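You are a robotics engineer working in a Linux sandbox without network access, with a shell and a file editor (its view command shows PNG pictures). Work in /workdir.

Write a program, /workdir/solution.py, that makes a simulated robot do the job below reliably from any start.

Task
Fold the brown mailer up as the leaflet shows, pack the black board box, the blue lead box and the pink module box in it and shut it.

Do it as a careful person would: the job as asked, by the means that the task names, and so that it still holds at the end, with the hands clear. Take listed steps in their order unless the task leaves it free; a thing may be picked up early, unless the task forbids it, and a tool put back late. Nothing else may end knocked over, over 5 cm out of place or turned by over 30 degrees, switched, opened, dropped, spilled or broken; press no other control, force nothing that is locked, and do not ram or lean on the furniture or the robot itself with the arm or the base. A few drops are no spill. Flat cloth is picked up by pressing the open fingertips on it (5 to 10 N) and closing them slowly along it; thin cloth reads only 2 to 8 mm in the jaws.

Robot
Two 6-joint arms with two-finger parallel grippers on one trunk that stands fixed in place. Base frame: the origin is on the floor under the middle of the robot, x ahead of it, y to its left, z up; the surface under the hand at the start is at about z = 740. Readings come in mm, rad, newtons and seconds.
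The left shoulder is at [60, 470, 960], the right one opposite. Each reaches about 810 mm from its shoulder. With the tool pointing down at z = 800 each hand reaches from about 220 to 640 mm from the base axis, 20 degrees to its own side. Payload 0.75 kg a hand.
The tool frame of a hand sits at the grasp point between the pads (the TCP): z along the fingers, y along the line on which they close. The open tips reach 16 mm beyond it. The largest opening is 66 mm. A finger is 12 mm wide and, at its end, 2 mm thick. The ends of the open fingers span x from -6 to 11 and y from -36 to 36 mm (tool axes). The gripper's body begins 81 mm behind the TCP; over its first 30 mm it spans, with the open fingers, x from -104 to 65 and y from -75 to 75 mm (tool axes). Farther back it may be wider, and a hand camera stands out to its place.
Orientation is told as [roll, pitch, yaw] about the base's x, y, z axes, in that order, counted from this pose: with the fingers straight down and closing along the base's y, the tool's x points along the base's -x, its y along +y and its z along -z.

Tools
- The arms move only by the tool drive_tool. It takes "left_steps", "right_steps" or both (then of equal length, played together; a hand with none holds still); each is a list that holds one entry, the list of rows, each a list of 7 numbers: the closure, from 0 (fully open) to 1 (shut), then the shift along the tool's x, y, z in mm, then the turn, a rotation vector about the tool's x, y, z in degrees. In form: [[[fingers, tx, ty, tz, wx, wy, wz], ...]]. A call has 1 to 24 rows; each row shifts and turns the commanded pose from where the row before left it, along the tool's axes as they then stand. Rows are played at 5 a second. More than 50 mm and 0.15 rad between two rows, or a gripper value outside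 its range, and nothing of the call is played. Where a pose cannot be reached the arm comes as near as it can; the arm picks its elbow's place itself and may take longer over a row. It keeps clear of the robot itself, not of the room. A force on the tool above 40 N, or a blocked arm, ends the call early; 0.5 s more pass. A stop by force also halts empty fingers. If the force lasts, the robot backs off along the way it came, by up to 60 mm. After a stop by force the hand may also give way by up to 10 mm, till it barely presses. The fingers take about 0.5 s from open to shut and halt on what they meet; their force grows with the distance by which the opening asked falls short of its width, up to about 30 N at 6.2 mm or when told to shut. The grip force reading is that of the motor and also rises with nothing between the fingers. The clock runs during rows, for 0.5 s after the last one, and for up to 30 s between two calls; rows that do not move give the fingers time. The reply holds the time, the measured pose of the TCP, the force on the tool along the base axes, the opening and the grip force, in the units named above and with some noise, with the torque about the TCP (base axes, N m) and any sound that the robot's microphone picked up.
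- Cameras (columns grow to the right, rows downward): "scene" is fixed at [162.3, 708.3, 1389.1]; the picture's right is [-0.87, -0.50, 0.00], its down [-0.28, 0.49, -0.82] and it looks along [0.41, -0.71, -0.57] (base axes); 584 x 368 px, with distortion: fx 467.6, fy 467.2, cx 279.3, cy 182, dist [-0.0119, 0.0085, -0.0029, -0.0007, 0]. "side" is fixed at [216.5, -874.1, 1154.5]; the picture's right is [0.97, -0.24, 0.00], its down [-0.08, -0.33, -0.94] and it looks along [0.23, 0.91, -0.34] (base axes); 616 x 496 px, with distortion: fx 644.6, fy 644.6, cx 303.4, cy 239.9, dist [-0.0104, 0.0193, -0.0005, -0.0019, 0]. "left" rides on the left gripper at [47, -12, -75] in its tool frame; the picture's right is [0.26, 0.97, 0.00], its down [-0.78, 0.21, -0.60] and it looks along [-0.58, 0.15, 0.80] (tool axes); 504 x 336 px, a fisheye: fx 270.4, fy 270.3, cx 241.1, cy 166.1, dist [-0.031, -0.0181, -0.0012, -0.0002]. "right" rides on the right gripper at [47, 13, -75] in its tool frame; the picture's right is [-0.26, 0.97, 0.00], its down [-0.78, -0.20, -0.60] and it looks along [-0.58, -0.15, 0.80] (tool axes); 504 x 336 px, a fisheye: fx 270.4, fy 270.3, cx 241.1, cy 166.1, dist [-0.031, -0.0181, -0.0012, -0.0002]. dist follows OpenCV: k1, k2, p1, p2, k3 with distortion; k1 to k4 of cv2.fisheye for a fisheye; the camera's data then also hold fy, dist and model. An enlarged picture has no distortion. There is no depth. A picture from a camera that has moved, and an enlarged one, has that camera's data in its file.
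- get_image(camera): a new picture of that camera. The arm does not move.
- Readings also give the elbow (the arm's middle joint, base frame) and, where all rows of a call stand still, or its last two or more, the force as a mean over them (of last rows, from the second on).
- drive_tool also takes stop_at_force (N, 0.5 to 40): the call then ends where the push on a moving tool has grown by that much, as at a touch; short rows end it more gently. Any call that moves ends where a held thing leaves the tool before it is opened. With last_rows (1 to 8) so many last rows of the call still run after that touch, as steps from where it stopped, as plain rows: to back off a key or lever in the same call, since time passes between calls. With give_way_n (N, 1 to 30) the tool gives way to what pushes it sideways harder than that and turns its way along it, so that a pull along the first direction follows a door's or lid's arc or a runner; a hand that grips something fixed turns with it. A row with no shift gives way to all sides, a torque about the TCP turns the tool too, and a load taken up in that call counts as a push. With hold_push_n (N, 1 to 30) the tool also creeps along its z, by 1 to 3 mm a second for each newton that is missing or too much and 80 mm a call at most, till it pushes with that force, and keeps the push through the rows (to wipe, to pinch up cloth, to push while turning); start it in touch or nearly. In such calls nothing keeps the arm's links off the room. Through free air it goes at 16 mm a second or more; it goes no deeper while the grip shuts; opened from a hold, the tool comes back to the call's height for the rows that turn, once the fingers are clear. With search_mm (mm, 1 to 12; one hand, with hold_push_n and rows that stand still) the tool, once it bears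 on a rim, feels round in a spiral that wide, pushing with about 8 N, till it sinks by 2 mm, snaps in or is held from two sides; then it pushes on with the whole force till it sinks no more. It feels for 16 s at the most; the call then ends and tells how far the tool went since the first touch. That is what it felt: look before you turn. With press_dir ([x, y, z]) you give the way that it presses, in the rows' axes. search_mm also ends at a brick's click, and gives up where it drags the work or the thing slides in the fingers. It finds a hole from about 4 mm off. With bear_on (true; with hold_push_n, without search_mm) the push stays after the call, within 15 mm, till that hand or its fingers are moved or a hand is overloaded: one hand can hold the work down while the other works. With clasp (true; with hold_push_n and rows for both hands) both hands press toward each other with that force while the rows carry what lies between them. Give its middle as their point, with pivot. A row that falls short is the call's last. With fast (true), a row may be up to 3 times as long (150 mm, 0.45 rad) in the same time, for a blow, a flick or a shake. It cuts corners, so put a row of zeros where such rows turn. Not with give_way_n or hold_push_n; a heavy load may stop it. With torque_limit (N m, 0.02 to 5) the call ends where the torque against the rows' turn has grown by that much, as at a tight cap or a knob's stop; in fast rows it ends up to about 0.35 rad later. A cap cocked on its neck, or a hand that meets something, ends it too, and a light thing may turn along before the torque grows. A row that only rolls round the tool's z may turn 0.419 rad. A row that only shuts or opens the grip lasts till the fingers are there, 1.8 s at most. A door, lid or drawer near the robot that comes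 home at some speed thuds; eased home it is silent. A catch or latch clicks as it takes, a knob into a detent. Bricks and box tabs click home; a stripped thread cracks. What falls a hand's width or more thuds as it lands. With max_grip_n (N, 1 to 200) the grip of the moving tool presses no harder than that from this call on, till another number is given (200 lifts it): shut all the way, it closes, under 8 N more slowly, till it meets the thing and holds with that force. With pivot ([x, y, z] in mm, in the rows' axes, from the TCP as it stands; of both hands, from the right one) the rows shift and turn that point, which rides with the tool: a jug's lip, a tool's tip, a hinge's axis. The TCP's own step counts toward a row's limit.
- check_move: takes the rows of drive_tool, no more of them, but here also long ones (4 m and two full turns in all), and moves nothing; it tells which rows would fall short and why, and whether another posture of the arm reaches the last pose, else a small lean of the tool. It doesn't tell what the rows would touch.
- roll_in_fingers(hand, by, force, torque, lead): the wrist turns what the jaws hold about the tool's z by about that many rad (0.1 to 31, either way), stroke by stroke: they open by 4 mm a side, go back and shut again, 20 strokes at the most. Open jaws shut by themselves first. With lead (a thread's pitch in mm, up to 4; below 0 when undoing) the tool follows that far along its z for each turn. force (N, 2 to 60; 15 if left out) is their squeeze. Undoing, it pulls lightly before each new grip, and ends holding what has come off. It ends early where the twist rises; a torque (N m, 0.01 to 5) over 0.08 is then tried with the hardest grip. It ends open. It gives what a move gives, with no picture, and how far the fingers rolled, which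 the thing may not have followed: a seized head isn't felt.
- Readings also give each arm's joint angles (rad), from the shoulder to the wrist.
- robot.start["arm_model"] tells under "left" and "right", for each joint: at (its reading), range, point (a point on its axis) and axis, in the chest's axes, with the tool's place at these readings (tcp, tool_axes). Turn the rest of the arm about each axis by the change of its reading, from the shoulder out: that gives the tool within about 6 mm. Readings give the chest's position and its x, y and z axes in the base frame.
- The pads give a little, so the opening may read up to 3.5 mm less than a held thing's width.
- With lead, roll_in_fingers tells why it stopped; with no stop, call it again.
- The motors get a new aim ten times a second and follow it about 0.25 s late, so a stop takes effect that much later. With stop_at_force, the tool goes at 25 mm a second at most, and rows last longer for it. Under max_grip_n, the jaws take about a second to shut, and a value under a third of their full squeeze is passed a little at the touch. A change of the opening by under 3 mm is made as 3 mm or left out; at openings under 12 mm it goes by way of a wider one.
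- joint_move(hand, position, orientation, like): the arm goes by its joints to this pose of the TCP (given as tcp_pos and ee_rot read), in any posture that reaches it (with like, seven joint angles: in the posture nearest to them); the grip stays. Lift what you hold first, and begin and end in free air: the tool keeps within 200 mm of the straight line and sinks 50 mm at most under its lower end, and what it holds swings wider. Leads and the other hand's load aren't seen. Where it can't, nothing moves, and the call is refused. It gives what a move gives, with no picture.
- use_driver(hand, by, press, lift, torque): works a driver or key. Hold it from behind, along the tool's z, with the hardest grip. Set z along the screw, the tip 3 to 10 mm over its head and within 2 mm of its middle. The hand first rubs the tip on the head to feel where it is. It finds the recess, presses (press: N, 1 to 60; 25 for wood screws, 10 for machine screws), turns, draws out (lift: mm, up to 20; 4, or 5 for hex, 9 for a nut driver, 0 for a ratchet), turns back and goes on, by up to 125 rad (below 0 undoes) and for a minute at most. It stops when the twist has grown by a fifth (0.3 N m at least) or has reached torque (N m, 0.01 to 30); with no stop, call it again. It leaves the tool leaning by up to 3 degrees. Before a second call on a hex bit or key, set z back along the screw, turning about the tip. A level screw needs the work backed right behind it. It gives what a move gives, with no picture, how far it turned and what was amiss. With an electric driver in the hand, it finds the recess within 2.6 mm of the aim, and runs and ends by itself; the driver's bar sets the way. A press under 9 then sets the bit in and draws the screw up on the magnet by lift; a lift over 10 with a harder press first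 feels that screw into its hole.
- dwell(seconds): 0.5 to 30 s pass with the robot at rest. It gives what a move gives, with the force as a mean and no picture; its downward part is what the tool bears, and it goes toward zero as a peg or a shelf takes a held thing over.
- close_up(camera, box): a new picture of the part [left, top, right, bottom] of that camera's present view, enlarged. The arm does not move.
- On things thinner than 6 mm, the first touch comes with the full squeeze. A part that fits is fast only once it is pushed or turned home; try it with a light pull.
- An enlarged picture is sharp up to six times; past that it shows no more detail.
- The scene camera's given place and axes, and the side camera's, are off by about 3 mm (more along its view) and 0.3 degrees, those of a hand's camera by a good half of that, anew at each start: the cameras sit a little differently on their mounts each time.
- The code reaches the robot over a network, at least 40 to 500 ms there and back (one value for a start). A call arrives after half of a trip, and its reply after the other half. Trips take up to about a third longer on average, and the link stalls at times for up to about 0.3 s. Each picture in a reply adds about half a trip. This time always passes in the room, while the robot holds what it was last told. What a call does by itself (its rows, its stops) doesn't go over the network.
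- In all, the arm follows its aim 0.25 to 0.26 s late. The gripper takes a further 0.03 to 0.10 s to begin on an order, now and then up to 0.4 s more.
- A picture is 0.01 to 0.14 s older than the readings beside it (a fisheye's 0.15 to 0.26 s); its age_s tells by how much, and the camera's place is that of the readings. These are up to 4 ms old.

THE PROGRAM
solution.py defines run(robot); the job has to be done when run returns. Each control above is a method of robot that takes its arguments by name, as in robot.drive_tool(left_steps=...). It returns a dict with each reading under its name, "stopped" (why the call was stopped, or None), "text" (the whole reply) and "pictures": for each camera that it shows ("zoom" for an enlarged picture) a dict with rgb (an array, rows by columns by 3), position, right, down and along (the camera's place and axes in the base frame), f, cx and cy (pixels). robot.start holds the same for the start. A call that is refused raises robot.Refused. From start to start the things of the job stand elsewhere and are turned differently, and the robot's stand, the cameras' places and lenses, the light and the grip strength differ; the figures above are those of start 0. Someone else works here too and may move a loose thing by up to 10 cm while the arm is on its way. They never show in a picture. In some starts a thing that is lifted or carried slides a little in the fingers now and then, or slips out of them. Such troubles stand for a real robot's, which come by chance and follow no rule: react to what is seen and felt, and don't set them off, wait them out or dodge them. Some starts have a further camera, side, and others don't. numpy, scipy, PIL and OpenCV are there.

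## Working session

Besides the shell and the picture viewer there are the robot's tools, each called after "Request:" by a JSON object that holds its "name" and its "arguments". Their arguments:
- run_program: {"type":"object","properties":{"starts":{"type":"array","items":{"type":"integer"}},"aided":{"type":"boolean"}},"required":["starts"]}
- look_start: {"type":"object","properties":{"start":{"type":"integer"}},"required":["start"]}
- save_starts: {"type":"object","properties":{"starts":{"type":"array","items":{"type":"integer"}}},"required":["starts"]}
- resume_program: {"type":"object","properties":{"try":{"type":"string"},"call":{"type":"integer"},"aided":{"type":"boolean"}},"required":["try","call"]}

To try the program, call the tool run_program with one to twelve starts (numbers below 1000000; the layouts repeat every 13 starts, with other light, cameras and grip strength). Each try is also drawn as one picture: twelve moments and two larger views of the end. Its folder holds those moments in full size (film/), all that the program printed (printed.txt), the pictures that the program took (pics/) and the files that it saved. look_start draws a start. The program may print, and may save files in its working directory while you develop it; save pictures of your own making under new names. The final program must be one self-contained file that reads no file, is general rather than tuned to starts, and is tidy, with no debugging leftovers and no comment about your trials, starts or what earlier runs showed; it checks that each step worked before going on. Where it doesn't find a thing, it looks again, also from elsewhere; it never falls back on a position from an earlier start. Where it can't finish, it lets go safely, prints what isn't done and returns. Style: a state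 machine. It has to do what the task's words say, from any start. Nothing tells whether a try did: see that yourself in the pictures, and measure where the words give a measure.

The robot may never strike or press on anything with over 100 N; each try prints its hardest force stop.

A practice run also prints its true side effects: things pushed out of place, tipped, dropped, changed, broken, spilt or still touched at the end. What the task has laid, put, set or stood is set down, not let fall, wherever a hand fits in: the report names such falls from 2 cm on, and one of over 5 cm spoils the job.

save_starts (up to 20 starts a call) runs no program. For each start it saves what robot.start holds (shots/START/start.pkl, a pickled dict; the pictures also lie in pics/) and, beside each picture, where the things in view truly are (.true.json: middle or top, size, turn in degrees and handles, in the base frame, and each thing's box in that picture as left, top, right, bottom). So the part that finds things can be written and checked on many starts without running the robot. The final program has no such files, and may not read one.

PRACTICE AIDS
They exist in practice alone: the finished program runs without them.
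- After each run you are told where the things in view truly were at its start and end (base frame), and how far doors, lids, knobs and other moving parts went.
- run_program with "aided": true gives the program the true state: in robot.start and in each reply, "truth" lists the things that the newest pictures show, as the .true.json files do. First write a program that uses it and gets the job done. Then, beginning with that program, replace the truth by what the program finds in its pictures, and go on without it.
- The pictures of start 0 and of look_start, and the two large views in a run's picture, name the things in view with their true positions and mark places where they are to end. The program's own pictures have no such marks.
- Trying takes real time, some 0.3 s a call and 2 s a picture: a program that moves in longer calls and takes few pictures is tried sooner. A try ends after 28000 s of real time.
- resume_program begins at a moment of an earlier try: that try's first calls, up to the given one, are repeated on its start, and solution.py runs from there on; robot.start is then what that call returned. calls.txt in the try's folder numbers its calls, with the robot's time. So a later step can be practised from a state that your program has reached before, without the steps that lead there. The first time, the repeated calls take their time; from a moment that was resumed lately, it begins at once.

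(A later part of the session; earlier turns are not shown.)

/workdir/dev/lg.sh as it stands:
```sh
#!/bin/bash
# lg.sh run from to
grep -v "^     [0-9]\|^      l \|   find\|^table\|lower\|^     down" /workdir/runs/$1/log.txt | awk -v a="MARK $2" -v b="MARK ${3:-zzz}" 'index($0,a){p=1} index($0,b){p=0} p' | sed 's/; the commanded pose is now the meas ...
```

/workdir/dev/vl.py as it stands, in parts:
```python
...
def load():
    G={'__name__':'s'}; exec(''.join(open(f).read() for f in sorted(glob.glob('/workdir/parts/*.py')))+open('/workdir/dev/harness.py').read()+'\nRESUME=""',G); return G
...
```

Request:
{"name": "run_program", "arguments": {"starts": [12,13,15,16,19], "aided": true}}

```text
start 12: the program ran to its end; ended at 1461 s after 614 calls; force stops 0; side effects: none; picture: runs/064_start12/film.png
truly, at the start (base frame, mm): brown mailer middle [429.0, -142.0, 741.0], turned -4.0 degrees; black board box middle [290.0, -478.0, 749.0], turned -31.0 degrees; brown mailer inside top [429.0, -138.0, 743.0], turned -4.0 degrees; blue lead box middle [525.0, 289.0, 750.0], turned 37.0 degrees; pink module box middle [280.0, -291.0, 757.0], turned 112.0 degrees; brown mailer left lid wing middle [327.0, 35.0, 741.0], turned to 0.0 degrees (shut 90.0, open 0.0); brown mailer lid middle [440.0, 27.0, 741.0], turned to -0.0 degrees (shut 90.0, open 0.0); brown mailer tuck flap middle [445.0, 107.0, 741.0], turned to -0.0 degrees (shut 90.0, open 0.0); brown mailer left back ear middle [310.0, -50.0, 741.0], turned to 0.0 degrees (shut 90.0, open 0.0); brown mailer back wall middle [435.0, -56.0, 741.0], turned to -0.0 degrees (shut 90.0, open 0.0); brown mailer left front ear middle [299.0, -218.0, 741.0], turned to -0.0 degrees (shut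 90.0, open 0.0); brown mailer left outer wall middle [297.0, -134.0, 741.0], turned to -0.0 degrees (shut 90.0, open 0.0); brown mailer right lid wing middle [553.0, 21.0, 741.0], turned to 0.0 degrees (shut 90.0, open 0.0); brown mailer left wall top middle [265.0, -132.0, 741.0], turned to 0.0 degrees (shut 90.0, open 0.0); brown mailer front wall middle [424.0, -227.0, 741.0], turned to 0.0 degrees (shut 90.0, open 0.0); brown mailer left inner wall middle [233.0, -130.0, 741.0], turned to 0.0 degrees (shut 90.0, open 0.0)
truly, at the end (base frame, mm): brown mailer middle [419.0, -107.0, 741.0], turned -90.0 degrees; black board box middle [425.0, -144.0, 752.0], turned 180.0 degrees; brown mailer inside top [423.0, -107.0, 743.0], turned -90.0 degrees; blue lead box middle [479.0, 338.0, 750.0], turned 13.0 degrees; pink module box middle [403.0, -421.0, 757.0], turned -172.0 degrees; brown mailer left wall top middle [418.0, -7.0, 799.0], turned to 92.4 degrees (shut 90.0, open 0.0); brown mailer left lid wing middle [475.0, 6.0, 855.0], turned to 0.1 degrees (shut 90.0, open 0.0); brown mailer right lid wing middle [478.0, -220.0, 855.0], turned to -3.7 degrees (shut 90.0, open 0.0); brown mailer right wall top middle [420.0, -208.0, 799.0], turned to 92.6 degrees (shut 90.0, open 0.0); brown mailer left front ear middle [387.0, -8.0, 769.0], turned to 89.5 degrees (shut 90.0, open 0.0); brown mailer left outer wall middle [418.0, -4.0, 771.0], turned to 89.5 degrees (shut 90.0, open 0.0); brown mailer left inner wall middle [418.0, -11.0, 771.0], turned to 86.9 degrees (shut 90.0, open 0.0); brown mailer right front ear middle [388.0, -208.0, 769.0], turned to 89.5 degrees (shut 90.0, open 0.0); brown mailer right outer wall middle [420.0, -211.0, 771.0], turned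 to 89.5 degrees (shut 90.0, open 0.0); brown mailer right inner wall middle [420.0, -204.0, 771.0], turned to 86.7 degrees (shut 90.0, open 0.0); brown mailer left back ear middle [450.0, -7.0, 769.0], turned to 89.5 degrees (shut 90.0, open 0.0)
truly, parts that move: brown mailer left lid wing turns from 90 (shut) to 0 (open) degrees: 0 at the start, 0 to 0.2 on the way, 0.1 at the end; brown mailer lid turns from 90 (shut) to 0 (open) degrees: -0 at the start, -10.6 to 17.9 on the way, 0.2 at the end; brown mailer tuck flap turns from 90 (shut) to 0 (open) degrees: -0 at the start, -0.1 to 0.1 on the way, 0.1 at the end; brown mailer left back ear turns from 90 (shut) to 0 (open) degrees: 0 at the start, -69.4 to 149.1 on the way, 89.5 at the end; brown mailer back wall turns from 90 (shut) to 0 (open) degrees: -0 at the start, -0.1 to 159.4 on the way, 89.6 at the end; brown mailer left front ear turns from 90 (shut) to 0 (open) degrees: -0 at the start, -71.6 to 156.4 on the way, 89.5 at the end; brown mailer left outer wall turns from 90 (shut) to 0 (open) degrees: -0 at the start, -1.1 to 90.4 on the way, 89.5 at the end; brown mailer right lid wing turns from 90 (shut) to 0 (open) degrees: 0 at the start, -35.8 to 80 on the way, -3.7 at the end
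trouble: something is in the way of the hand
trouble: the place [412. -69. 825.] is out of reach
trouble: the place [412. -61. 825.] is out of reach
trouble: the place [412. -65. 825.] is out of reach
Not done: the step pack blue failed. The mailer is not shut and these boxes are not packed: blue, pink.
pack_blue2 recover2 pack_blue3 recover3 pack_blue4 recover4 pack_blue5 .. pack_blue5

start 13: the program ran to its end; ended at 1647 s after 732 calls; force stops 0; side effects: none; picture: runs/064_start13/film.png
truly, at the start (base frame, mm): brown mailer middle [376.0, -58.0, 741.0], turned -78.0 degrees; black board box middle [497.0, -342.0, 749.0], turned -174.0 degrees; brown mailer inside top [380.0, -57.0, 743.0], turned -78.0 degrees; blue lead box middle [441.0, 276.0, 750.0], turned 47.0 degrees; pink module box middle [647.0, -234.0, 757.0], turned -85.0 degrees; brown mailer left wall top middle [342.0, 103.0, 741.0], turned to 0.0 degrees (shut 90.0, open 0.0); brown mailer left outer wall middle [349.0, 71.0, 741.0], turned to -0.0 degrees (shut 90.0, open 0.0); brown mailer left inner wall middle [335.0, 134.0, 741.0], turned to 0.0 degrees (shut 90.0, open 0.0); brown mailer left front ear middle [268.0, 46.0, 741.0], turned to -0.0 degrees (shut 90.0, open 0.0); brown mailer left back ear middle [432.0, 81.0, 741.0], turned to 0.0 degrees (shut 90.0, open 0.0); brown mailer front wall middle [293.0, -76.0, 741.0], turned to 0.0 degrees (shut 90.0, open 0.0); brown mailer left lid wing middle [519.0, 88.0, 741.0], turned to 0.0 degrees (shut 90.0, open 0.0); brown mailer back wall middle [460.0, -40.0, 741.0], turned to -0.0 degrees (shut 90.0, open 0.0); brown mailer right front ear middle [320.0, -198.0, 741.0], turned to -0.0 degrees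 (shut 90.0, open 0.0); brown mailer right wall top middle [410.0, -219.0, 741.0], turned to 0.0 degrees (shut 90.0, open 0.0); brown mailer right outer wall middle [404.0, -188.0, 741.0], turned to -0.0 degrees (shut 90.0, open 0.0)
truly, at the end (base frame, mm): brown mailer middle [407.0, -17.0, 741.0], turned -88.0 degrees; black board box middle [418.0, -67.0, 752.0], turned -175.0 degrees; brown mailer inside top [411.0, -17.0, 743.0], turned -88.0 degrees; blue lead box middle [412.0, 39.0, 753.0], turned -177.0 degrees; pink module box middle [414.0, -14.0, 764.0], turned -177.0 degrees; brown mailer tuck flap middle [466.0, -14.0, 935.0], turned to 0.1 degrees (shut 90.0, open 0.0); brown mailer lid middle [465.0, -14.0, 854.0], turned to -0.0 degrees (shut 90.0, open 0.0); brown mailer right lid wing middle [471.0, -127.0, 855.0], turned to -4.1 degrees (shut 90.0, open 0.0); brown mailer right wall top middle [411.0, -117.0, 799.0], turned to 92.6 degrees (shut 90.0, open 0.0); brown mailer front wall middle [350.0, -19.0, 770.0], turned to 89.4 degrees (shut 90.0, open 0.0); brown mailer right inner wall middle [411.0, -113.0, 771.0], turned to 86.7 degrees (shut 90.0, open 0.0); brown mailer right front ear middle [379.0, -118.0, 769.0], turned to 89.5 degrees (shut 90.0, open 0.0); brown mailer right outer wall middle [411.0, -120.0, 771.0], turned to 89.5 degrees (shut 90.0, open 0.0); brown mailer back wall middle [464.0, -14.0, 771.0], turned to 89.4 degrees (shut 90.0, open 0.0); brown mailer left wall top middle [403.0, 83.0, 799.0], turned to 92.7 degrees (shut 90.0, open 0.0); brown mailer right back ear middle [443.0, -116.0, 769.0], turned to 89.5 degrees (shut 90.0, open 0.0)
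truly, parts that move: brown mailer left wall top turns from 90 (shut) to 0 (open) degrees: 0 at the start, -0.7 to 99.1 on the way, 92.7 at the end; brown mailer left outer wall turns from 90 (shut) to 0 (open) degrees: -0 at the start, -2.2 to 90.4 on the way, 89.5 at the end; brown mailer left inner wall turns from 90 (shut) to 0 (open) degrees: 0 at the start, 0 to 110.3 on the way, 86.6 at the end; brown mailer left front ear turns from 90 (shut) to 0 (open) degrees: -0 at the start, -71.1 to 154.1 on the way, 89.5 at the end; brown mailer left back ear turns from 90 (shut) to 0 (open) degrees: 0 at the start, -69.7 to 152.3 on the way, 89.5 at the end; brown mailer front wall turns from 90 (shut) to 0 (open) degrees: 0 at the start, -0.3 to 160.2 on the way, 89.4 at the end; brown mailer left lid wing turns from 90 (shut) to 0 (open) degrees: 0 at the start, 0 to 0.2 on the way, 0.1 at the end; brown mailer back wall turns from 90 (shut) to 0 (open) degrees: -0 at the start, -0.1 to 159.5 on the way, 89.4 at the end
trouble: the place [339. 189. 870.] is out of reach
trouble: the place [348. 209. 870.] is out of reach
trouble: the place [348. 209. 870.] is out of reach
trouble: the place [348. 209. 870.] is out of reach
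trouble: the place [348. 209. 870.] is out of reach
trouble: the place [348. 209. 870.] is out of reach
trouble: the place [348. 209. 870.] is out of reach
trouble: the place [348. 209. 870.] is out of reach
trouble: the place [348. 209. 870.] is out of reach
trouble: the place [348. 209. 870.] is out of reach
trouble: the place [348. 209. 870.] is out of reach
trouble: the place [348. 209. 870.] is out of reach
trouble: the place [348. 209. 870.] is out of reach
trouble: the place [348. 209. 870.] is out of reach
trouble: the place [348. 209. 870.] is out of reach
trouble: the place [348. 209. 870.] is out of reach
trouble: the place [348. 209. 870.] is out of reach
trouble: the place [348. 209. 870.] is out of reach
trouble: the place [348. 209. 870.] is out of reach
trouble: the place [348. 209. 870.] is out of reach
trouble: the place [348. 209. 870.] is out of reach
trouble: the place [348. 209. 870.] is out of reach
trouble: the place [348. 209. 870.] is out of reach
trouble: the place [348. 209. 870.] is out of reach
trouble: the place [348. 209. 870.] is out of reach
trouble: the place [348. 209. 870.] is out of reach
trouble: the place [348. 209. 870.] is out of reach
trouble: the place [348. 209. 870.] is out of reach
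trouble: the place [348. 209. 870.] is out of reach
trouble: the place [348. 209. 870.] is out of reach
trouble: the place [348. 209. 870.] is out of reach
Not done: the step recover failed. The mailer is not shut and these boxes are not packed: pink.
search2 recover2 recover3 recover4 recover5 recover6 recover7 recover8 recover9 recover10 recover12 recover13 recover14 recover15 recover16 recover17 recover18 recover19 recover20 recover22 recover23 recover24 recover25 recover26 recover27 recover28 recover29 recover30 .. recover31

start 15: the program ran to its end; ended at 1655 s after 608 calls; force stops 0; side effects: none; picture: runs/064_start15/film.png
truly, at the start (base frame, mm): brown mailer middle [335.0, -128.0, 741.0], turned -59.0 degrees; black board box middle [342.0, -472.0, 749.0], turned 70.0 degrees; brown mailer inside top [339.0, -126.0, 743.0], turned -59.0 degrees; blue lead box middle [451.0, 279.0, 750.0], turned -8.0 degrees; pink module box middle [538.0, -342.0, 757.0], turned -135.0 degrees; brown mailer left wall top middle [252.0, 14.0, 741.0], turned to 0.0 degrees (shut 90.0, open 0.0); brown mailer left outer wall middle [268.0, -14.0, 741.0], turned to -0.0 degrees (shut 90.0, open 0.0); brown mailer left inner wall middle [235.0, 41.0, 741.0], turned to 0.0 degrees (shut 90.0, open 0.0); brown mailer left back ear middle [344.0, 22.0, 741.0], turned to 0.0 degrees (shut 90.0, open 0.0); brown mailer left front ear middle [200.0, -64.0, 741.0], turned to -0.0 degrees (shut 90.0, open 0.0); brown mailer left lid wing middle [425.0, 56.0, 741.0], turned to 0.0 degrees (shut 90.0, open 0.0); brown mailer back wall middle [409.0, -85.0, 741.0], turned to -0.0 degrees (shut 90.0, open 0.0); brown mailer front wall middle [262.0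, -172.0, 741.0], turned to 0.0 degrees (shut 90.0, open 0.0); brown mailer lid middle [481.0, -42.0, 741.0], turned to -0.0 degrees (shut 90.0, open 0.0); brown mailer right inner wall middle [435.0, -298.0, 741.0], turned to 0.0 degrees (shut 90.0, open 0.0); brown mailer right front ear middle [326.0, -279.0, 741.0], turned to -0.0 degrees (shut 90.0, open 0.0)
truly, at the end (base frame, mm): brown mailer middle [388.0, 1.0, 741.0], turned -88.0 degrees; black board box middle [342.0, -472.0, 749.0], turned 70.0 degrees; brown mailer inside top [392.0, 1.0, 743.0], turned -88.0 degrees; blue lead box middle [458.0, 345.0, 750.0], turned 12.0 degrees; pink module box middle [541.0, -417.0, 757.0], turned 6.0 degrees; brown mailer left wall top middle [383.0, 142.0, 790.0], turned to 11.2 degrees (shut 90.0, open 0.0); brown mailer left inner wall middle [384.0, 123.0, 813.0], turned to 73.3 degrees (shut 90.0, open 0.0); brown mailer left lid wing middle [441.0, 116.0, 855.0], turned to 0.1 degrees (shut 90.0, open 0.0); brown mailer right lid wing middle [451.0, -110.0, 855.0], turned to -3.9 degrees (shut 90.0, open 0.0); brown mailer right wall top middle [392.0, -99.0, 799.0], turned to 92.4 degrees (shut 90.0, open 0.0); brown mailer left outer wall middle [384.0, 123.0, 764.0], turned to 51.3 degrees (shut 90.0, open 0.0); brown mailer left front ear middle [353.0, 100.0, 769.0], turned to 88.8 degrees (shut 90.0, open 0.0); brown mailer right front ear middle [360.0, -100.0, 769.0], turned to 89.5 degrees (shut 90.0, open 0.0); brown mailer right outer wall middle [392.0, -102.0, 771.0], turned to 89.5 degrees (shut 90.0, open 0.0); brown mailer right inner wall middle [392.0, -95.0, 771.0], turned to 86.9 degrees (shut 90.0, open 0.0); brown mailer left back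 ear middle [416.0, 103.0, 769.0], turned to 87.3 degrees (shut 90.0, open 0.0)
truly, parts that move: brown mailer left wall top turns from 90 (shut) to 0 (open) degrees: 0 at the start, -0.7 to 69.6 on the way, 11.2 at the end; brown mailer left outer wall turns from 90 (shut) to 0 (open) degrees: -0 at the start, -1.3 to 90.4 on the way, 51.3 at the end; brown mailer left inner wall turns from 90 (shut) to 0 (open) degrees: 0 at the start, 0 to 124.5 on the way, 73.3 at the end; brown mailer left back ear turns from 90 (shut) to 0 (open) degrees: 0 at the start, -73.7 to 146.2 on the way, 87.3 at the end; brown mailer left front ear turns from 90 (shut) to 0 (open) degrees: -0 at the start, -73.2 to 160.5 on the way, 88.8 at the end; brown mailer left lid wing turns from 90 (shut) to 0 (open) degrees: 0 at the start, 0 to 0.2 on the way, 0.1 at the end; brown mailer back wall turns from 90 (shut) to 0 (open) degrees: -0 at the start, -0.1 to 160.8 on the way, 89.9 at the end; brown mailer front wall turns from 90 (shut) to 0 (open) degrees: 0 at the start, 0 to 160.9 on the way, 90.1 at the end
trouble: the side wall does not fold flat
trouble: the side wall does not fold flat
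trouble: the side wall does not fold flat
trouble: the side wall does not fold flat
Not done: the step side_wall left failed. The mailer is not shut and these boxes are not packed: black, blue, pink.
side_wall_left2 side_wall_left3 recover2 side_wall_left4 recover3 side_wall_left5 recover4 side_wall_left6 .. side_wall_left6

start 16: the program ran to its end; ended at 1863 s after 701 calls; force stops 0; side effects: none; picture: runs/064_start16/film.png
truly, at the start (base frame, mm): brown mailer middle [319.0, -11.0, 741.0], turned -89.0 degrees; black board box middle [348.0, -380.0, 749.0], turned 141.0 degrees; brown mailer inside top [323.0, -11.0, 743.0], turned -89.0 degrees; blue lead box middle [452.0, 225.0, 750.0], turned -5.0 degrees; pink module box middle [465.0, -290.0, 757.0], turned -82.0 degrees; brown mailer right inner wall middle [321.0, -208.0, 741.0], turned to 0.0 degrees (shut 90.0, open 0.0); brown mailer left outer wall middle [318.0, 122.0, 741.0], turned to -0.0 degrees (shut 90.0, open 0.0); brown mailer right wall top middle [321.0, -176.0, 741.0], turned to 0.0 degrees (shut 90.0, open 0.0); brown mailer left back ear middle [402.0, 115.0, 741.0], turned to 0.0 degrees (shut 90.0, open 0.0); brown mailer back wall middle [405.0, -10.0, 741.0], turned to -0.0 degrees (shut 90.0, open 0.0); brown mailer left wall top middle [318.0, 154.0, 741.0], turned to 0.0 degrees (shut 90.0, open 0.0); brown mailer right outer wall middle [320.0, -143.0, 741.0], turned to -0.0 degrees (shut 90.0, open 0.0); brown mailer left front ear middle [234.0, 113.0, 741.0], turned to -0.0 degrees (shut 90.0, open 0.0); brown mailer front wall middle [234.0, -12.0, 741.0], turned to 0.0 degrees (shut 90.0, open 0.0); brown mailer left inner wall middle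 [317.0, 186.0, 741.0], turned to 0.0 degrees (shut 90.0, open 0.0); brown mailer right back ear middle [404.0, -135.0, 741.0], turned to 0.0 degrees (shut 90.0, open 0.0)
truly, at the end (base frame, mm): brown mailer middle [415.0, -10.0, 741.0], turned -89.0 degrees; black board box middle [420.0, -63.0, 752.0], turned -177.0 degrees; brown mailer inside top [419.0, -10.0, 743.0], turned -89.0 degrees; blue lead box middle [421.0, 46.0, 753.0], turned -1.0 degrees; pink module box middle [418.0, -6.0, 760.0], turned -178.0 degrees; brown mailer left wall top middle [412.0, 90.0, 799.0], turned to 93.7 degrees (shut 90.0, open 0.0); brown mailer right wall top middle [417.0, -110.0, 799.0], turned to 93.2 degrees (shut 90.0, open 0.0); brown mailer right front ear middle [385.0, -111.0, 769.0], turned to 89.5 degrees (shut 90.0, open 0.0); brown mailer left front ear middle [380.0, 89.0, 769.0], turned to 89.6 degrees (shut 90.0, open 0.0); brown mailer right lid wing middle [418.0, -102.0, 776.0], turned to 91.3 degrees (shut 90.0, open 0.0); brown mailer left lid wing middle [413.0, 81.0, 776.0], turned to 91.5 degrees (shut 90.0, open 0.0); brown mailer right outer wall middle [417.0, -114.0, 771.0], turned to 89.5 degrees (shut 90.0, open 0.0); brown mailer left outer wall middle [412.0, 93.0, 771.0], turned to 89.5 degrees (shut 90.0, open 0.0); brown mailer right inner wall middle [417.0, -106.0, 771.0], turned to 86.1 degrees (shut 90.0, open 0.0); brown mailer left inner wall middle [412.0, 86.0, 771.0], turned to 85.6 degrees (shut 90.0, open 0.0); brown mailer lid middle [415.0, -10.0, 797.0], turned to 91.5 degrees (shut 90.0, open 0.0)
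truly, parts that move: brown mailer right inner wall turns from 90 (shut) to 0 (open) degrees: 0 at the start, -0.2 to 109.3 on the way, 86.1 at the end; brown mailer left outer wall turns from 90 (shut) to 0 (open) degrees: -0 at the start, -1.8 to 90.4 on the way, 89.5 at the end; brown mailer right wall top turns from 90 (shut) to 0 (open) degrees: 0 at the start, -0.3 to 99 on the way, 93.2 at the end; brown mailer left back ear turns from 90 (shut) to 0 (open) degrees: 0 at the start, -71.4 to 149.8 on the way, 89.5 at the end; brown mailer back wall turns from 90 (shut) to 0 (open) degrees: -0 at the start, -0.1 to 160 on the way, 91.3 at the end; brown mailer left wall top turns from 90 (shut) to 0 (open) degrees: 0 at the start, -0.6 to 98.6 on the way, 93.7 at the end; brown mailer right outer wall turns from 90 (shut) to 0 (open) degrees: -0 at the start, -0 to 90.5 on the way, 89.5 at the end; brown mailer left front ear turns from 90 (shut) to 0 (open) degrees: -0 at the start, -65.2 to 157.1 on the way, 89.6 at the end
ALL DONE
 .. lid1

start 19: the program ran to its end; ended at 1786 s after 717 calls; force stops 0; side effects: none; picture: runs/064_start19/film.png
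truly, at the start (base frame, mm): brown mailer middle [334.0, -59.0, 741.0], turned -94.0 degrees; black board box middle [514.0, -387.0, 749.0], turned -41.0 degrees; brown mailer inside top [338.0, -59.0, 743.0], turned -94.0 degrees; blue lead box middle [586.0, 242.0, 750.0], turned 13.0 degrees; pink module box middle [663.0, -162.0, 757.0], turned -165.0 degrees; brown mailer left front ear middle [258.0, 71.0, 741.0], turned to -0.0 degrees (shut 90.0, open 0.0); brown mailer right inner wall middle [321.0, -255.0, 741.0], turned to 0.0 degrees (shut 90.0, open 0.0); brown mailer right back ear middle [410.0, -189.0, 741.0], turned to 0.0 degrees (shut 90.0, open 0.0); brown mailer right wall top middle [323.0, -224.0, 741.0], turned to 0.0 degrees (shut 90.0, open 0.0); brown mailer left outer wall middle [343.0, 73.0, 741.0], turned to -0.0 degrees (shut 90.0, open 0.0); brown mailer left wall top middle [345.0, 105.0, 741.0], turned to 0.0 degrees (shut 90.0, open 0.0); brown mailer right outer wall middle [325.0, -191.0, 741.0], turned to -0.0 degrees (shut 90.0, open 0.0); brown mailer left inner wall middle [347.0, 137.0, 741.0], turned to 0.0 degrees (shut 90.0, open 0.0); brown mailer front wall middle [249.0, -53.0, 741.0], turned to 0.0 degrees (shut 90.0, open 0.0); brown mailer right lid wing middle [496.0, -183.0, 741.0], turned to 0.0 degrees (shut 90.0, open 0.0); brown mailer left back ear middle [426.0, 60.0, 741.0], turned to 0.0 degrees (shut 90.0, open 0.0)
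truly, at the end (base frame, mm): brown mailer middle [410.0, -21.0, 741.0], turned -87.0 degrees; black board box middle [420.0, -74.0, 752.0], turned 4.0 degrees; brown mailer inside top [414.0, -21.0, 743.0], turned -87.0 degrees; blue lead box middle [415.0, 34.0, 753.0], turned -2.0 degrees; pink module box middle [417.0, -15.0, 760.0], turned -178.0 degrees; brown mailer right wall top middle [415.0, -121.0, 799.0], turned to 92.4 degrees (shut 90.0, open 0.0); brown mailer left wall top middle [406.0, 79.0, 799.0], turned to 93.0 degrees (shut 90.0, open 0.0); brown mailer right front ear middle [383.0, -122.0, 769.0], turned to 89.5 degrees (shut 90.0, open 0.0); brown mailer left front ear middle [374.0, 78.0, 769.0], turned to 89.6 degrees (shut 90.0, open 0.0); brown mailer right lid wing middle [415.0, -112.0, 776.0], turned to 92.5 degrees (shut 90.0, open 0.0); brown mailer left lid wing middle [407.0, 70.0, 776.0], turned to 92.4 degrees (shut 90.0, open 0.0); brown mailer right outer wall middle [415.0, -124.0, 771.0], turned to 89.5 degrees (shut 90.0, open 0.0); brown mailer right inner wall middle [415.0, -117.0, 771.0], turned to 86.9 degrees (shut 90.0, open 0.0); brown mailer left outer wall middle [406.0, 83.0, 771.0], turned to 89.5 degrees (shut 90.0, open 0.0); brown mailer left inner wall middle [406.0, 76.0, 771.0], turned to 86.3 degrees (shut 90.0, open 0.0); brown mailer lid middle [411.0, -21.0, 797.0], turned to 91.5 degrees (shut 90.0, open 0.0)
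truly, parts that move: brown mailer left front ear turns from 90 (shut) to 0 (open) degrees: -0 at the start, -71.3 to 155.7 on the way, 89.6 at the end; brown mailer right inner wall turns from 90 (shut) to 0 (open) degrees: 0 at the start, 0 to 108.5 on the way, 86.9 at the end; brown mailer right back ear turns from 90 (shut) to 0 (open) degrees: 0 at the start, -73.1 to 151.6 on the way, 89.5 at the end; brown mailer right wall top turns from 90 (shut) to 0 (open) degrees: 0 at the start, -0.2 to 99.3 on the way, 92.4 at the end; brown mailer left outer wall turns from 90 (shut) to 0 (open) degrees: -0 at the start, -3.3 to 90.4 on the way, 89.5 at the end; brown mailer left wall top turns from 90 (shut) to 0 (open) degrees: 0 at the start, -0.9 to 97.8 on the way, 93 at the end; brown mailer right outer wall turns from 90 (shut) to 0 (open) degrees: -0 at the start, -0.1 to 90.4 on the way, 89.5 at the end; brown mailer left inner wall turns from 90 (shut) to 0 (open) degrees: 0 at the start, 0 to 110.6 on the way, 86.3 at the end
ALL DONE
 .. lid1
```

```bash
cd /workdir; grep "^MARK\|^LOOK\|TROUBLE\|drew\|survey" runs/064_start12/log.txt | sed 's/ F \[.*gap/ gap/; s/^ *//' | cut -c1-130 | head -70
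```

```text
MARK survey1 0 t=0
survey 0.7795293927192688 2278 [array([-0.1, -0.2,  0.4, -0.6,  2.2,  4.1]), array([ 0.2, -0.2,  0.3, -0.3,  0.8,  2.5])]
MARK search1 27 t=25
MARK clear_pink1 32 t=34
MARK clear_blue1 56 t=74
LOOK 95 425 -141 86.6 err -4.3 0.8 0.6 |
MARK centre_3301 95 t=127
drew (240, 45) l [337.2 -22.    2.3] lag [ 9.1 -4.   1.3] gap 0.0
drew (-80, -70) r [ 6.2 95.6  3.7] lag [-2.8 -4.   2.7] gap 0.0
LOOK 109 353 -41 55.2 err -4.9 0.5 0.2 |
MARK centre_3302 109 t=151
drew (240, 45) l [220.5 -89.2   3. ] lag [ 3.3 -0.6  2. ] gap 0.0
drew (0, -195) r [-121.2 -120.8    3.3] lag [-0.3 -2.7  2.3] gap 0.0
LOOK 123 338 -30 20.3 err -4.3 0.2 0.3 |
MARK centre_3303 123 t=174
drew (0, 195) l [ 62.  193.1   2.7] lag [-1.9 -1.6  1.7] gap 0.0
drew (0, -195) r [ -70.2 -172.6    3. ] lag [ 1.4 -1.6  2. ] gap 0.0
LOOK 137 334 -23 3.7 err -4.6 1.0 -0.3 |
MARK handle1 137 t=196
LOOK 160 336 -25 3.8 err -4.4 1.1 -0.2 RW=35(36) |
MARK back_wall1 160 t=251
LOOK 182 336 -26 3.4 err -4.2 0.4 0.4 front=18(20) | RW=40
LOOK 214 336 -27 3.9 err -4.2 0.7 -0.1 front=19(20) back=90(145) lid=1(0) LBE=-40(-39) LW=0(0) RBE=-40(-39) RW=-5(-5) |
MARK centre_3981 214 t=408
drew (0, 195) l [ 73.3 195.8   2.9] lag [-2.5 -1.9  1.9] gap 0.0
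drew (0, -195) r [  53.9 -194.     3. ] lag [ 4.5 -2.5  2. ] gap 0.0
LOOK 228 393 -21 1.6 err -4.3 0.7 0.6 |
MARK front_wall1 228 t=450
LOOK 256 403 -25 6.6 err -4.2 1.5 0.6 front=96(96) back=90(90) LFE=-40(-41) RFE=-40(-41) |
MARK centre_3982 256 t=545
drew (0, 195) l [ 16.6 199.6   2.8] lag [-1.5  0.8  1.8] gap 0.0
drew (0, -195) r [ -24.7 -190.4    3.5] lag [ 1.8 -1.8  2.5] gap 0.0
LOOK 270 400 -20 1.9 err -4.2 1.5 -0.1 |
MARK ears_right1 270 t=572
LOOK 303 400 -20 2.0 err -5.1 1.1 -0.0 front=91(91) back=88(89) RFE=88(90) RBE=92(91) |
MARK ears_left1 303 t=677
LOOK 338 401 -18 2.0 err -5.0 0.6 -0.0 front=89(89) back=88(88) LFE=94(94) LBE=91(89) |
MARK side_wall_right1 338 t=793
LOOK 359 400 -16 2.2 err -4.6 0.7 0.2 RO=-1(0) RR=6(-1) RI=6(12) |
LOOK 376 400 -17 2.2 err -4.6 1.0 0.2 RO=51(90) RR=63(58) RI=9(14) |
LOOK 407 401 -18 2.4 err -4.9 0.5 0.4 RO=90(90) front=89(89) back=88(88) | RI=86
MARK side_wall_left1 407 t=1016
LOOK 428 402 -17 2.3 err -5.2 0.6 0.3 LO=1(1) LR=1(6) LI=21(16) | RI=87
LOOK 445 402 -17 2.2 err -5.0 1.1 0.2 LO=43(90) LR=52(56) LI=20(16) | RI=87
LOOK 476 403 -17 2.1 err -4.7 0.5 0.1 LO=90(90) front=89(90) back=89(89) | LFE=90 LI=86 RI=87
MARK pack_black1 476 t=1234
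LOOK 521 403 -16 2.1 err -4.6 0.6 0.1 | LFE=90 LI=86 RI=87
MARK pack_blue1 521 t=1313
TROUBLE something is in the way of the hand ['do_pack', 'put', 'lower']
MARK recover1 549 t=1357
LOOK 562 414 -107 0.5 err -4.5 0.3 0.5 | LFE=90 LI=87 RI=87
MARK pack_blue2 562 t=1375
TROUBLE the place [412. -69. 825.] is out of reach ['do_pack', 'put', 'carry', 'move', 'plan', 'leg']
MARK recover2 562 t=1375
LOOK 575 414 -107 0.4 err -4.6 0.1 0.4 | LFE=90 LI=87 RI=87
MARK pack_blue3 575 t=1395
TROUBLE the place [412. -61. 825.] is out of reach ['do_pack', 'put', 'carry', 'move', 'plan', 'leg']
MARK recover3 575 t=1395
LOOK 588 414 -107 0.5 err -4.5 -0.1 0.5 | LFE=90 LI=87 RI=87
MARK pack_blue4 588 t=1415
TROUBLE the place [412. -65. 825.] is out of reach ['do_pack', 'put', 'carry', 'move', 'plan', 'leg']
MARK recover4 588 t=1415
LOOK 601 414 -107 0.4 err -4.6 0.2 0.4 | LFE=90 LI=87 RI=87
MARK pack_blue5 601 t=1434
```

```bash
cd /workdir && grep -v "^table\|   find\|^hover" runs/064_start13/log.txt | awk '/MARK pack_blue1/{p=1} /MARK recover3/{p=0} p' | sed 's/ F \[.*gap/ gap/; s/^ *//' | cut -c1-150; echo; W=170 dev/lg.sh 064_start15 ears_left1 side_wall_left4 | sed 's/^ *//'
```

```text
MARK pack_blue1 553 t=1310
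lower l [ 11.1 343.   12.4] lag [ 1.5 -2.3  0.1] gap 65.5
lower l [ 11.4 343.    5.4] lag [ 0.9 -3.8  0.5] gap 65.5
picked l [  9.7 343.7   3.6] lag [-2.3 -0.8 -1.4] gap 47.5
lower l [ 0.9 42.1 63.2] lag [ 3.   0.  -1.1] gap 47.5
lower l [-3.4 41.2 50.6] lag [ 1.5 -0.8 -0.6] gap 47.5
lower l [-3.2 39.5 37.4] lag [ 0.4 -3.2 -0.2] gap 47.5
lower l [-0.9 43.7 20.4] lag [ 1.5 -1.5 -0.8] gap 47.5
lower l [-0.2 42.4 14.3] lag [ 3.3 -1.1 -0.4] gap 47.5
lower l [-2.7 41.1  9.3] lag [ 2.6 -2.  -0.2] gap 47.5
lower l [-2.8 40.9  7.6] lag [ 1.8 -3.1  3.4] gap 47.2
inbox ['blue']
tray blue 2052 0.0 [  6.  -37.5] 0
tray blue 1983 1.0 [ 2.9 41.2] 5
LOOK 599 408 -19 2.5 err 0.6 -1.6 0.5 | LBE=90 LI=87 RFE=90 RI=87
items black [  6.7 -38.3  12. ] 0 t0 blue [ 5.4 40.8 13. ] 5 t0
MARK pack_pink1 599 t=1376
lower r [ 8.3  1.1 43.4] lag [ 2.1 -0.3  0.7] gap 0.0
lower r [ 3.7  3.1 30. ] lag [-1.3  1.3 -1.3] gap 0.0
lower r [7.  0.3 9.3] lag [-1.3  0.1 -3. ] gap 0.0
lower r [ -33.6 -394.6   32.8] lag [ 0.5  3.  -0.7] gap 65.9
lower r [ -34.4 -395.1   26.2] lag [ 0.3  6.3 -0.4] gap 65.9
picked r [ -34.2 -395.4   25.6] lag [ 0.1  3.  -0.4] gap 33.1
lower r [ 0.4 -0.9 80. ] lag [ 3.  -1.9 -2.2] gap 33.1
lower r [-6.9  2.  68.4] lag [-1.9 -1.4 -4.8] gap 33.1
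lower r [-0.3  4.8 61.8] lag [-0.2  1.8 -1. ] gap 33.1
lower r [-1.1  2.5 42.1] lag [ 0.6  2.8 -0.8] gap 33.1
lower r [-2.4  0.1 36. ] lag [0.3 1.4 0.2] gap 33.1
lower r [-2.6  0.2 28.6] lag [-0.3  0.1 -1.2] gap 33.1
lower r [-0.7  2.9 27.7] lag [0.9 1.5 1.5] gap 33.1
inbox ['pink']
tray pink 1290 0.0 [15.  48.5] 0
tray pink 1823 0.0 [  8.8 -51.5] 3
inbox ['pink']
tray pink 1808 0.0 [  9.  -48.5] 3
tray pink 1654 0.0 [ 7.9 50.2] 1
inbox ['pink']
tray pink 1636 0.0 [ 11.5 -45.5] 3
tray pink 1680 0.0 [ 8.5 53.5] 0
LOOK 658 408 -19 2.5 err 1.0 -1.6 0.5 | LBE=90 LI=87 RFE=90 RI=87
items black [  9.2 -50.4  12. ] 3 t0 blue [ 7.  55.8 13. ] 1 t0 pink [ 7.1  2.8 24. ] 1 t90
MARK search2 658 t=1474
inbox ['pink']
tray pink 1491 0.0 [ 13.7 -44.9] 3
tray pink 1680 0.0 [ 7.5 54.5] 0
inbox ['pink']
tray pink 1868 0.0 [  8.6 -48.2] 3
tray pink 1680 0.0 [ 6.5 50.5] 0
inbox ['pink']
tray pink 1934 0.0 [  8.  -49.5] 3
tray pink 1767 0.0 [ 8. 52.] 0
TROUBLE the place [339. 189. 870.] is out of reach ['do_search', 'find_items', 'look_into_tray', 'move', 'plan', 'leg']
MARK recover1 666 t=1492
TROUBLE the place [348. 209. 870.] is out of reach ['do_recover', 'withdraw', 'move', 'plan', 'leg']
MARK recover2 668 t=1496
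TROUBLE the place [348. 209. 870.] is out of reach ['do_recover', 'withdraw', 'move', 'plan', 'leg']

MARK ears_left1 285 t=658
LOOK 321 405 -21 1.8 err 5.2 -2.8 0.8 front=86(86) back=90(90) LFE=97(96) LBE=87(87) |
MARK side_wall_right1 321 t=776
met 1.9 r [   0.2 -234.7    1.8] lag [ 1.8 -9.7  0.7] F [ -7.4 -16.8  18.9] gap 66.0
LOOK 344 405 -20 1.9 err 5.6 -2.7 -0.1 RO=-2(0) RR=7(-1) RI=5(8) |
near r [   4.2 -100.8   75.8] lag [ 4.3  0.2 -2.4] F [ 1.2 -1.2  1.2] gap 66.0
bent r [  4.9 -88.2  59.3] lag [ 4.  -2.9 -3.5] F [-4.2 -4.6 14.7] gap 64.4
LOOK 358 404 -19 1.9 err 5.4 -2.0 -0.1 RO=50(91) RR=64(58) RI=5(11) |
pinch r [  -7.1 -101.    19.2] lag [ 2.5 -1.2 -3.9] F [-0.3  0.8 -1.6] gap 8.7
! 369 ['heard: click, click']
slid r [  -7.3 -100.9    4.4] lag [ 2.3 -1.2 -5.6] F [ 1.2  2.2 12.8] gap 9.9
seat r [ -3.4 -86.4  65.1] lag [ 1.6 -0.4  4.1] F [-7.2 -5.5 24.4] gap 0.0
LOOK 389 405 -20 2.0 err 5.0 -2.3 0.0 RO=90(90) front=89(88) back=90(90) | RI=86
MARK side_wall_left1 389 t=997
met 1.1 l [ -2.3 226.8   1.2] lag [-1.3  1.9  1.4] F [-2.1 15.1 11.3] gap 66.0
LOOK 412 407 -17 2.1 err 5.2 -2.1 0.1 LO=-2(0) LR=30(1) LI=-4(25) | RI=86
near l [-4.1 91.  84.2] lag [-4.1 -6.8  7.3] F [ 1.3 -1.5  1.4] gap 65.5
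bent l [-5.  82.  60.8] lag [-5.7 -3.1  1.4] F [-4.6  1.4 12.9] gap 64.4
LOOK 429 407 -16 2.0 err 5.4 -2.3 0.0 LO=41(90) LR=42(39) LI=38(43) | RI=87
pinch l [-12.4  99.   18.3] lag [-2.8 -0.8 -4.8] F [ 2.  -3.3 -2.9] gap 8.5
slid l [-13.6  99.7   5.6] lag [-4.1 -0.1 -4.4] F [ 1.9 -0.9  8.9] gap 9.7
! 441 ['stopped in row 8 (left hand): the held thing left the tool']
pinch l [-13.   96.6  22.7] lag [-3.4 -3.1 -0.3] F [ 1.2 -5.  -2.4] gap 8.5
slid l [-13.   96.5  10.2] lag [-3.5 -3.2  0.2] F [ 0.8 -2.9 11.7] gap 9.4
pinch l [-8.6 94.5 25.8] lag [ 1.  -5.2  2.7] F [ 3.7 -5.8  0.2] gap 9.0
slid l [-8.3 94.9 23.3] lag [ 1.3 -4.8 13.2] F [-2.5  3.6 24. ] gap 9.0
pinch l [-9.1 94.5 25.7] lag [ 0.5 -5.2  2.6] F [ 2.4 -6.1  0. ] gap 8.7
slid l [-9.1 95.1 22.5] lag [ 0.4 -4.6 12.4] F [-3.1  2.6 23.7] gap 9.0
seat l [-2.9 84.8 68.7] lag [ 2.1 -1.2  7.7] F [-4.2  4.5 17.3] gap 0.0
LOOK 469 406 -21 2.4 err 5.6 -2.2 0.4 LO=52(50) LR=-9(40) LI=119(71) | LFE=91 RI=87
MARK side_wall_left2 469 t=1247
pinch l [-17.8  90.8  18.4] lag [-8.2 -8.9 -4.6] F [  4.1 -13.9  -3.7] gap 42.8
TROUBLE the side wall does not fold flat ['do_side_wall', 'lock_side_wall']
MARK recover1 486 t=1317
LOOK 503 403 -16 4.0 err 4.9 -2.8 0.0 LO=51(51) LR=11(23) LI=83(71) | LFE=89 RI=87
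MARK side_wall_left3 503 t=1343
pinch l [-15.7  89.8  19.6] lag [-6.1 -9.9 -3.5] F [  4.  -14.   -8.2] gap 45.5
TROUBLE the side wall does not fold flat ['do_side_wall', 'lock_side_wall']
MARK recover2 516 t=1408
LOOK 533 400 -10 3.3 err 4.9 -3.1 0.3 LO=51(51) LR=17(18) LI=74(73) | LFE=89 RI=87
```

```bash
cd /workdir && for r in 061_start1 061_start4 064_start12 064_start13 064_start15 064_start16 064_start19; do echo $r; awk '/MARK side_wall_right1/{p=1} /MARK pack_black1|MARK side_wall_left2/{p=0} p' runs/$r/log.txt | grep "LOOK.*[RL]R=.*|\|near\|bent\|slid\|click" | sed 's/LOOK.* \([RL]O=\)/\1/; s/ |.*//; s/ F \[.*//; s/^ *//; s/! [0-9]* .*heard: /H:/; s/slid.*/slid/; s/  */ /g' | tr '\n' ' ' | sed 's/ LO=/\nLO=/' | cut -c1-260; echo; done
```

```text
061_start1
RO=0(0) RR=-1(-0) RI=16(16) near r [ 1.5 -101.3 78.8] lag [ 1.6 -0.9 0.6] bent r [ 0.4 -86.6 58.5] lag [-0.7 -1.2 -3.7] RO=50(90) RR=69(58) RI=2(18) H:click, click'] slid
LO=-1(-0) LR=11(1) LI=11(20) near l [-1.1 96.7 83.5] lag [-1.4 -1.9 6.2] bent l [-1.3 84. 60.2] lag [-2.4 -1. -0.3] LO=44(90) LR=50(52) LI=23(21) H:click, click'] slid 

061_start4
RO=1(0) RR=-4(-0) RI=18(14) near r [ -2. -99. 78.2] lag [-2.1 1.7 -0.1] bent r [ -1. -87.8 59.8] lag [-1.9 -2.4 -2.9] RO=50(90) RR=64(58) RI=10(16) H:click, click'] slid
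LO=-2(0) LR=24(-0) LI=-5(17) near l [ 0.8 97.6 81.7] lag [ 0.8 -1.8 4. ] bent l [-1.4 84.9 58.8] lag [-2.4 -0.2 -2.4] LO=48(90) LR=58(53) LI=13(21) H:click, click'] slid 

064_start12
RO=-1(0) RR=6(-1) RI=6(12) near r [ 2. -100. 78.4] lag [2.2 0.7 0.3] bent r [ 1.7 -88.1 58. ] lag [ 0.8 -2.6 -4.9] RO=51(90) RR=63(58) RI=9(14) H:click, click'] slid
LO=1(1) LR=1(6) LI=21(16) near l [-1.2 92.3 80.1] lag [-1.3 -6.3 2.8] bent l [-1.5 83.5 57.6] lag [-2.4 -1.6 -3. ] LO=43(90) LR=52(56) LI=20(16) H:click, click'] slid 

064_start13
RO=1(1) RR=17(8) RI=5(14) near r [ 0.4 -95.4 78.4] lag [0.4 3.3 1. ] bent r [ -0.1 -86.3 58.5] lag [-1.2 -0.9 -2.2] RO=45(90) RR=42(58) RI=33(15) H:click, click'] slid
LO=1(1) LR=5(9) LI=17(12) near l [ 0.1 94.9 81.9] lag [-0.1 -3.9 4.5] bent l [-1.1 85.3 58.6] lag [-2.1 0.1 -2.1] LO=46(90) LR=56(58) LI=16(12) H:click, click'] slid 

064_start15
RO=-2(0) RR=7(-1) RI=5(8) near r [ 4.2 -100.8 75.8] lag [ 4.3 0.2 -2.4] bent r [ 4.9 -88.2 59.3] lag [ 4. -2.9 -3.5] RO=50(91) RR=64(58) RI=5(11) H:click, click'] slid
LO=-2(0) LR=30(1) LI=-4(25) near l [-4.1 91. 84.2] lag [-4.1 -6.8 7.3] bent l [-5. 82. 60.8] lag [-5.7 -3.1 1.4] LO=41(90) LR=42(39) LI=38(43) slid slid slid slid LO=52(50) LR=-9(40) LI=119(71) 

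064_start16
RO=1(0) RR=-7(6) RI=20(5) near r [ -0.7 -100.6 76.2] lag [-0.6 0.2 -2. ] bent r [ 0.5 -88.4 58.1] lag [-0.2 -3. -4.7] RO=51(90) RR=46(58) RI=23(8) H:click, click'] slid
LO=-1(-0) LR=21(0) LI=-2(18) near l [-1. 96.1 81.2] lag [-1.1 -3.2 3.7] bent l [-2.9 84.1 59. ] lag [-3.9 -0.9 -2.3] LO=47(90) LR=42(53) LI=31(19) H:click, click'] slid 

064_start19
RO=-1(0) RR=6(0) RI=11(15) near r [ 2.1 -95.1 80.1] lag [2.1 4.6 2.4] bent r [ 2. -85.3 58.4] lag [ 0.9 -0. -3.4] RO=45(89) RR=53(58) RI=22(17) H:click, click'] slid
LO=-0(0) LR=1(-0) LI=18(19) near l [-2.5 91.7 83.1] lag [-2.4 -7.4 5.7] bent l [-2.2 83.9 60.1] lag [-3. -1.3 -1.1] LO=42(90) LR=29(48) LI=45(24) H:click, click'] slid 
```

```bash
cd /workdir && grep -n "pink" runs/064_start13/log.txt | grep -v "tray\|inbox\|items" | cut -c1-140 | head -30; python3 - <<'EOF'
import pickle,glob,numpy as np
for f in sorted(glob.glob('runs/064_start12/look05[2-6]*.pk')):
    d=pickle.load(open(f,'rb')); T=d['truth']
    print(f[-11:],d['tag'],[(n[-12:],t['centre']) for n,t in T.items() if n in('brown mailer','blue lead box')])
EOF
sed -n 521,552p runs/064_start12/calls.txt | cut -c1-60 | tr '\n' ';'
```

```text
7:   find pink 1.2 (array([ 647.9, -236.6,  757. ]), 93, 34.0)
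30:MARK clear_pink1 87 t=116
31:hover pink 110 ('true', [621.0, -249.0, 761.0], -73.0, 90)
32:   find pink 3.4 (array([ 621.3, -251.5,  761. ]), 107, 42.0)
33:hover pink 110 ('true', [621.0, -249.0, 761.0], -73.0, 90)
34:   find pink 2.3 (array([ 621.1, -251.8,  761. ]), 107, 42.0)
35:hover pink 56.0 ('true', [621.0, -249.0, 761.0], -73.0, 90)
36:   find pink 2.0 (array([ 621.6, -251.4,  761. ]), 107, 42.0)
148:MARK pack_pink1 599 t=1376
152:hover pink 110 ('true', [385.0, -417.0, 761.0], 12.0, 90)
153:   find pink 2.0 (array([ 383.2, -419.4,  761. ]), 12, 42.0)
154:hover pink 56.0 ('true', [385.0, -417.0, 761.0], 12.0, 90)
155:   find pink 1.9 (array([ 384.8, -419.3,  761. ]), 12, 42.0)
look0521.pk LOOK [('brown mailer', [408.0, -17.0, 741.0]), ('lue lead box', [472.0, 343.0, 750.0])]
look0526.pk hover [('brown mailer', [408.0, -17.0, 741.0]), ('lue lead box', [472.0, 343.0, 750.0])]
look0531.pk hover [('brown mailer', [408.0, -17.0, 741.0]), ('lue lead box', [472.0, 343.0, 750.0])]
look0562.pk LOOK [('brown mailer', [419.0, -107.0, 741.0]), ('lue lead box', [355.0, 210.0, 860.0])]
521 1314.3 s close_up;522 1322.5 s drive_tool;523 1324.2 s drive_tool;524 1325.3 s drive_tool;525 1326.2 s drive_tool;526 1326.5 s get_image;527 1328.7 s drive_tool;528 1329.6 s drive_tool;529 1330.6 s drive_tool;530 1331.5 s drive_tool;531 1331.8 s get_image;532 1333.0 s drive_tool;533 1334.0 s drive_tool;534 1335.0 s drive_tool;535 1336.0 s drive_tool;536 1337.6 s drive_tool;537 1339.1 s drive_tool;538 1340.0 s drive_tool;539 1341.0 s drive_tool;540 1342.1 s drive_tool;541 1343.0 s drive_tool;542 1345.2 s drive_tool;543 1346.4 s drive_tool;544 1350.9 s drive_tool;545 1351.9 s drive_tool;546 1352.9 s drive_tool;547 1354.3 s drive_tool;548 1355.6 s drive_tool;549 1357.0 s drive_tool;550 1359.0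 s drive_tool;551 1360.6 s drive_tool;552 1362.8 s drive_tool;
```

```bash
cd /workdir && python3 - <<'EOF'
import pickle,numpy as np
np.set_printoptions(precision=0,suppress=True)
for m in('search2','recover1','recover2'):
    n,st=pickle.load(open(f'runs/064_start13/mark_{m}.pk','rb')); A=st['job'][2]['body'][2]['arms']
    print(m,[np.degrees(A[h][2]['q']) for h in A])
print(np.degrees(A['left'][2]['kin'][2]['limits']).T)
EOF
sed -n 1,135p parts/20_vision.py | sed -n '44,135p'
```

```text
search2 [array([ 53.,   1., 115.,  14.,  32.,  40.]), array([ 47.,  -5., 122.,  22.,  32.,  36.])]
recover1 [array([  63.,   63.,   16.,  -18.,   95., -119.]), array([ 47.,  -6., 122.,  22.,  32.,  36.])]
recover2 [array([  63.,   63.,   16.,  -18.,   95., -119.]), array([ 47.,  -6., 122.,  22.,  32.,  36.])]
[[-175. -104.    2. -175. -105. -175.]
 [ 175.   70.  178.  175.  126.  175.]]
def sample(image, pixels):
    pixels = pixels.astype(np.float32)
    return cv2.remap(image, pixels[..., 0], pixels[..., 1], cv2.INTER_LINEAR,
                     borderValue=(np.nan,) * 4)


def grown(mask, cells):
    return cv2.dilate(mask.astype(np.uint8), np.ones((2 * cells + 1,) * 2, np.uint8)) > 0


def table_grid(step, xs=(150, 780), ys=(-600, 460), z=TABLE):
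    x, y = np.meshgrid(np.arange(*xs, step), np.arange(*ys, step), indexing="ij")
    return np.stack([x, y, np.full(x.shape, z)], -1).astype(float)


def table_colour(cam):
    """The colour that the bare table top has in a picture, or None if it shows too little."""
    seen = sample(cam["rgb"].astype(np.float32),
                  project(cam, table_grid(10, (250, 620), (-480, 380)))).reshape(-1, 3)
    seen = seen[np.isfinite(seen).all(1)]
    if len(seen) < 60:
        return None
    return np.median(seen[seen[:, 2] >= np.percentile(seen[:, 2], 80)], 0) + 1


def balanced(cam, white):
    """A picture's colours with the table as white, and NaN for what is hidden."""
    colours = cv2.GaussianBlur(cam["rgb"].astype(np.float32), (0, 0), 0.6) / np.float32(white)
    if "hidden" in cam:
        colours[cam["hidden"]] = np.nan
    return colours


def brownness(colours):
    return (colours[..., 0] - colours[..., 2]) / (colours.sum(-1) + 0.06)


def is_card(colours):
    total = colours.sum(-1) + 0.06
    green = (2 * colours[..., 1] - colours[..., 0] - colours[..., 2]) / total
    return (brownness(colours) > 0.075) & (np.abs(green) < 0.075) & (total > 0.35)


def is_table(colours):
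    return (np.abs(brownness(colours)) < 0.04) & (colours.mean(-1) > 0.55)


def find_blank(views):
    """Match the flat blank's shape with a top view of the table; gives it and a score to 1."""
    step, half = 5.0, 62
    grid = table_grid(step)
    votes, count = np.zeros(grid.shape[:2]), np.zeros(grid.shape[:2])
    for cam in views:
        colours = sample(cam["colours"], project(cam, grid))
        card, table = is_card(colours), is_table(colours)
        votes += card * 1.0 - table
        count += card | table
    votes = cv2.copyMakeBorder((votes / np.maximum(count, 1)).astype(np.float32),
                               half, half, half, half, cv2.BORDER_CONSTANT, value=0)
    best = (-1.0, None)
    for heading in range(-180, 180, 3):
        shape = np.zeros((2 * half + 1,) * 2, np.uint8)
        for outline in OUTLINES.values():
            cells = (outline @ turn(UP, heading).T)[:, 1::-1] / step + half
            cv2.fillPoly(shape, [np.round(cells * 8).astype(np.int32)], 1, shift=3)
        pattern = 2.0 * shape - cv2.dilate(shape, np.ones((11, 11), np.uint8))
        match = cv2.matchTemplate(votes, pattern.astype(np.float32), cv2.TM_CCORR)
        match /= np.abs(pattern).sum()
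        i, j = np.unravel_index(match.argmax(), match.shape)
        if match[i, j] > best[0]:
            best = (float(match[i, j]), Mailer(grid[i, j, 0], grid[i, j, 1], float(heading)))
    return best[1], best[0]


def silhouette(cam, frames):
    mask = np.zeros(cam["rgb"].shape[:2], np.uint8)
    faces = np.array([-CARD / 2, 0, CARD / 2])[:, None, None] * UP
    places = [(OUTLINES[name] + faces) @ rot.T + shift for name, (rot, shift) in frames.items()]
    pixels = np.round(project(cam, np.concatenate(places, 1)) * 8).astype(np.int32)
    for panel in np.split(pixels, np.cumsum([len(OUTLINES[name]) for name in frames])[:-1], 1):
        for face in panel:
            cv2.fillPoly(mask, [np.ascontiguousarray(face)], 1, shift=3)
    return mask


class Contour:
    """Points of the mailer's outline in one picture, with the pixels where they are found."""

    def __init__(self, cam, mailer, reach_mm):
        frames = mailer.frames()
        mask = silhouette(cam, frames).astype(np.float32)
        names, points, pixels, normals = [], [], [], []
```

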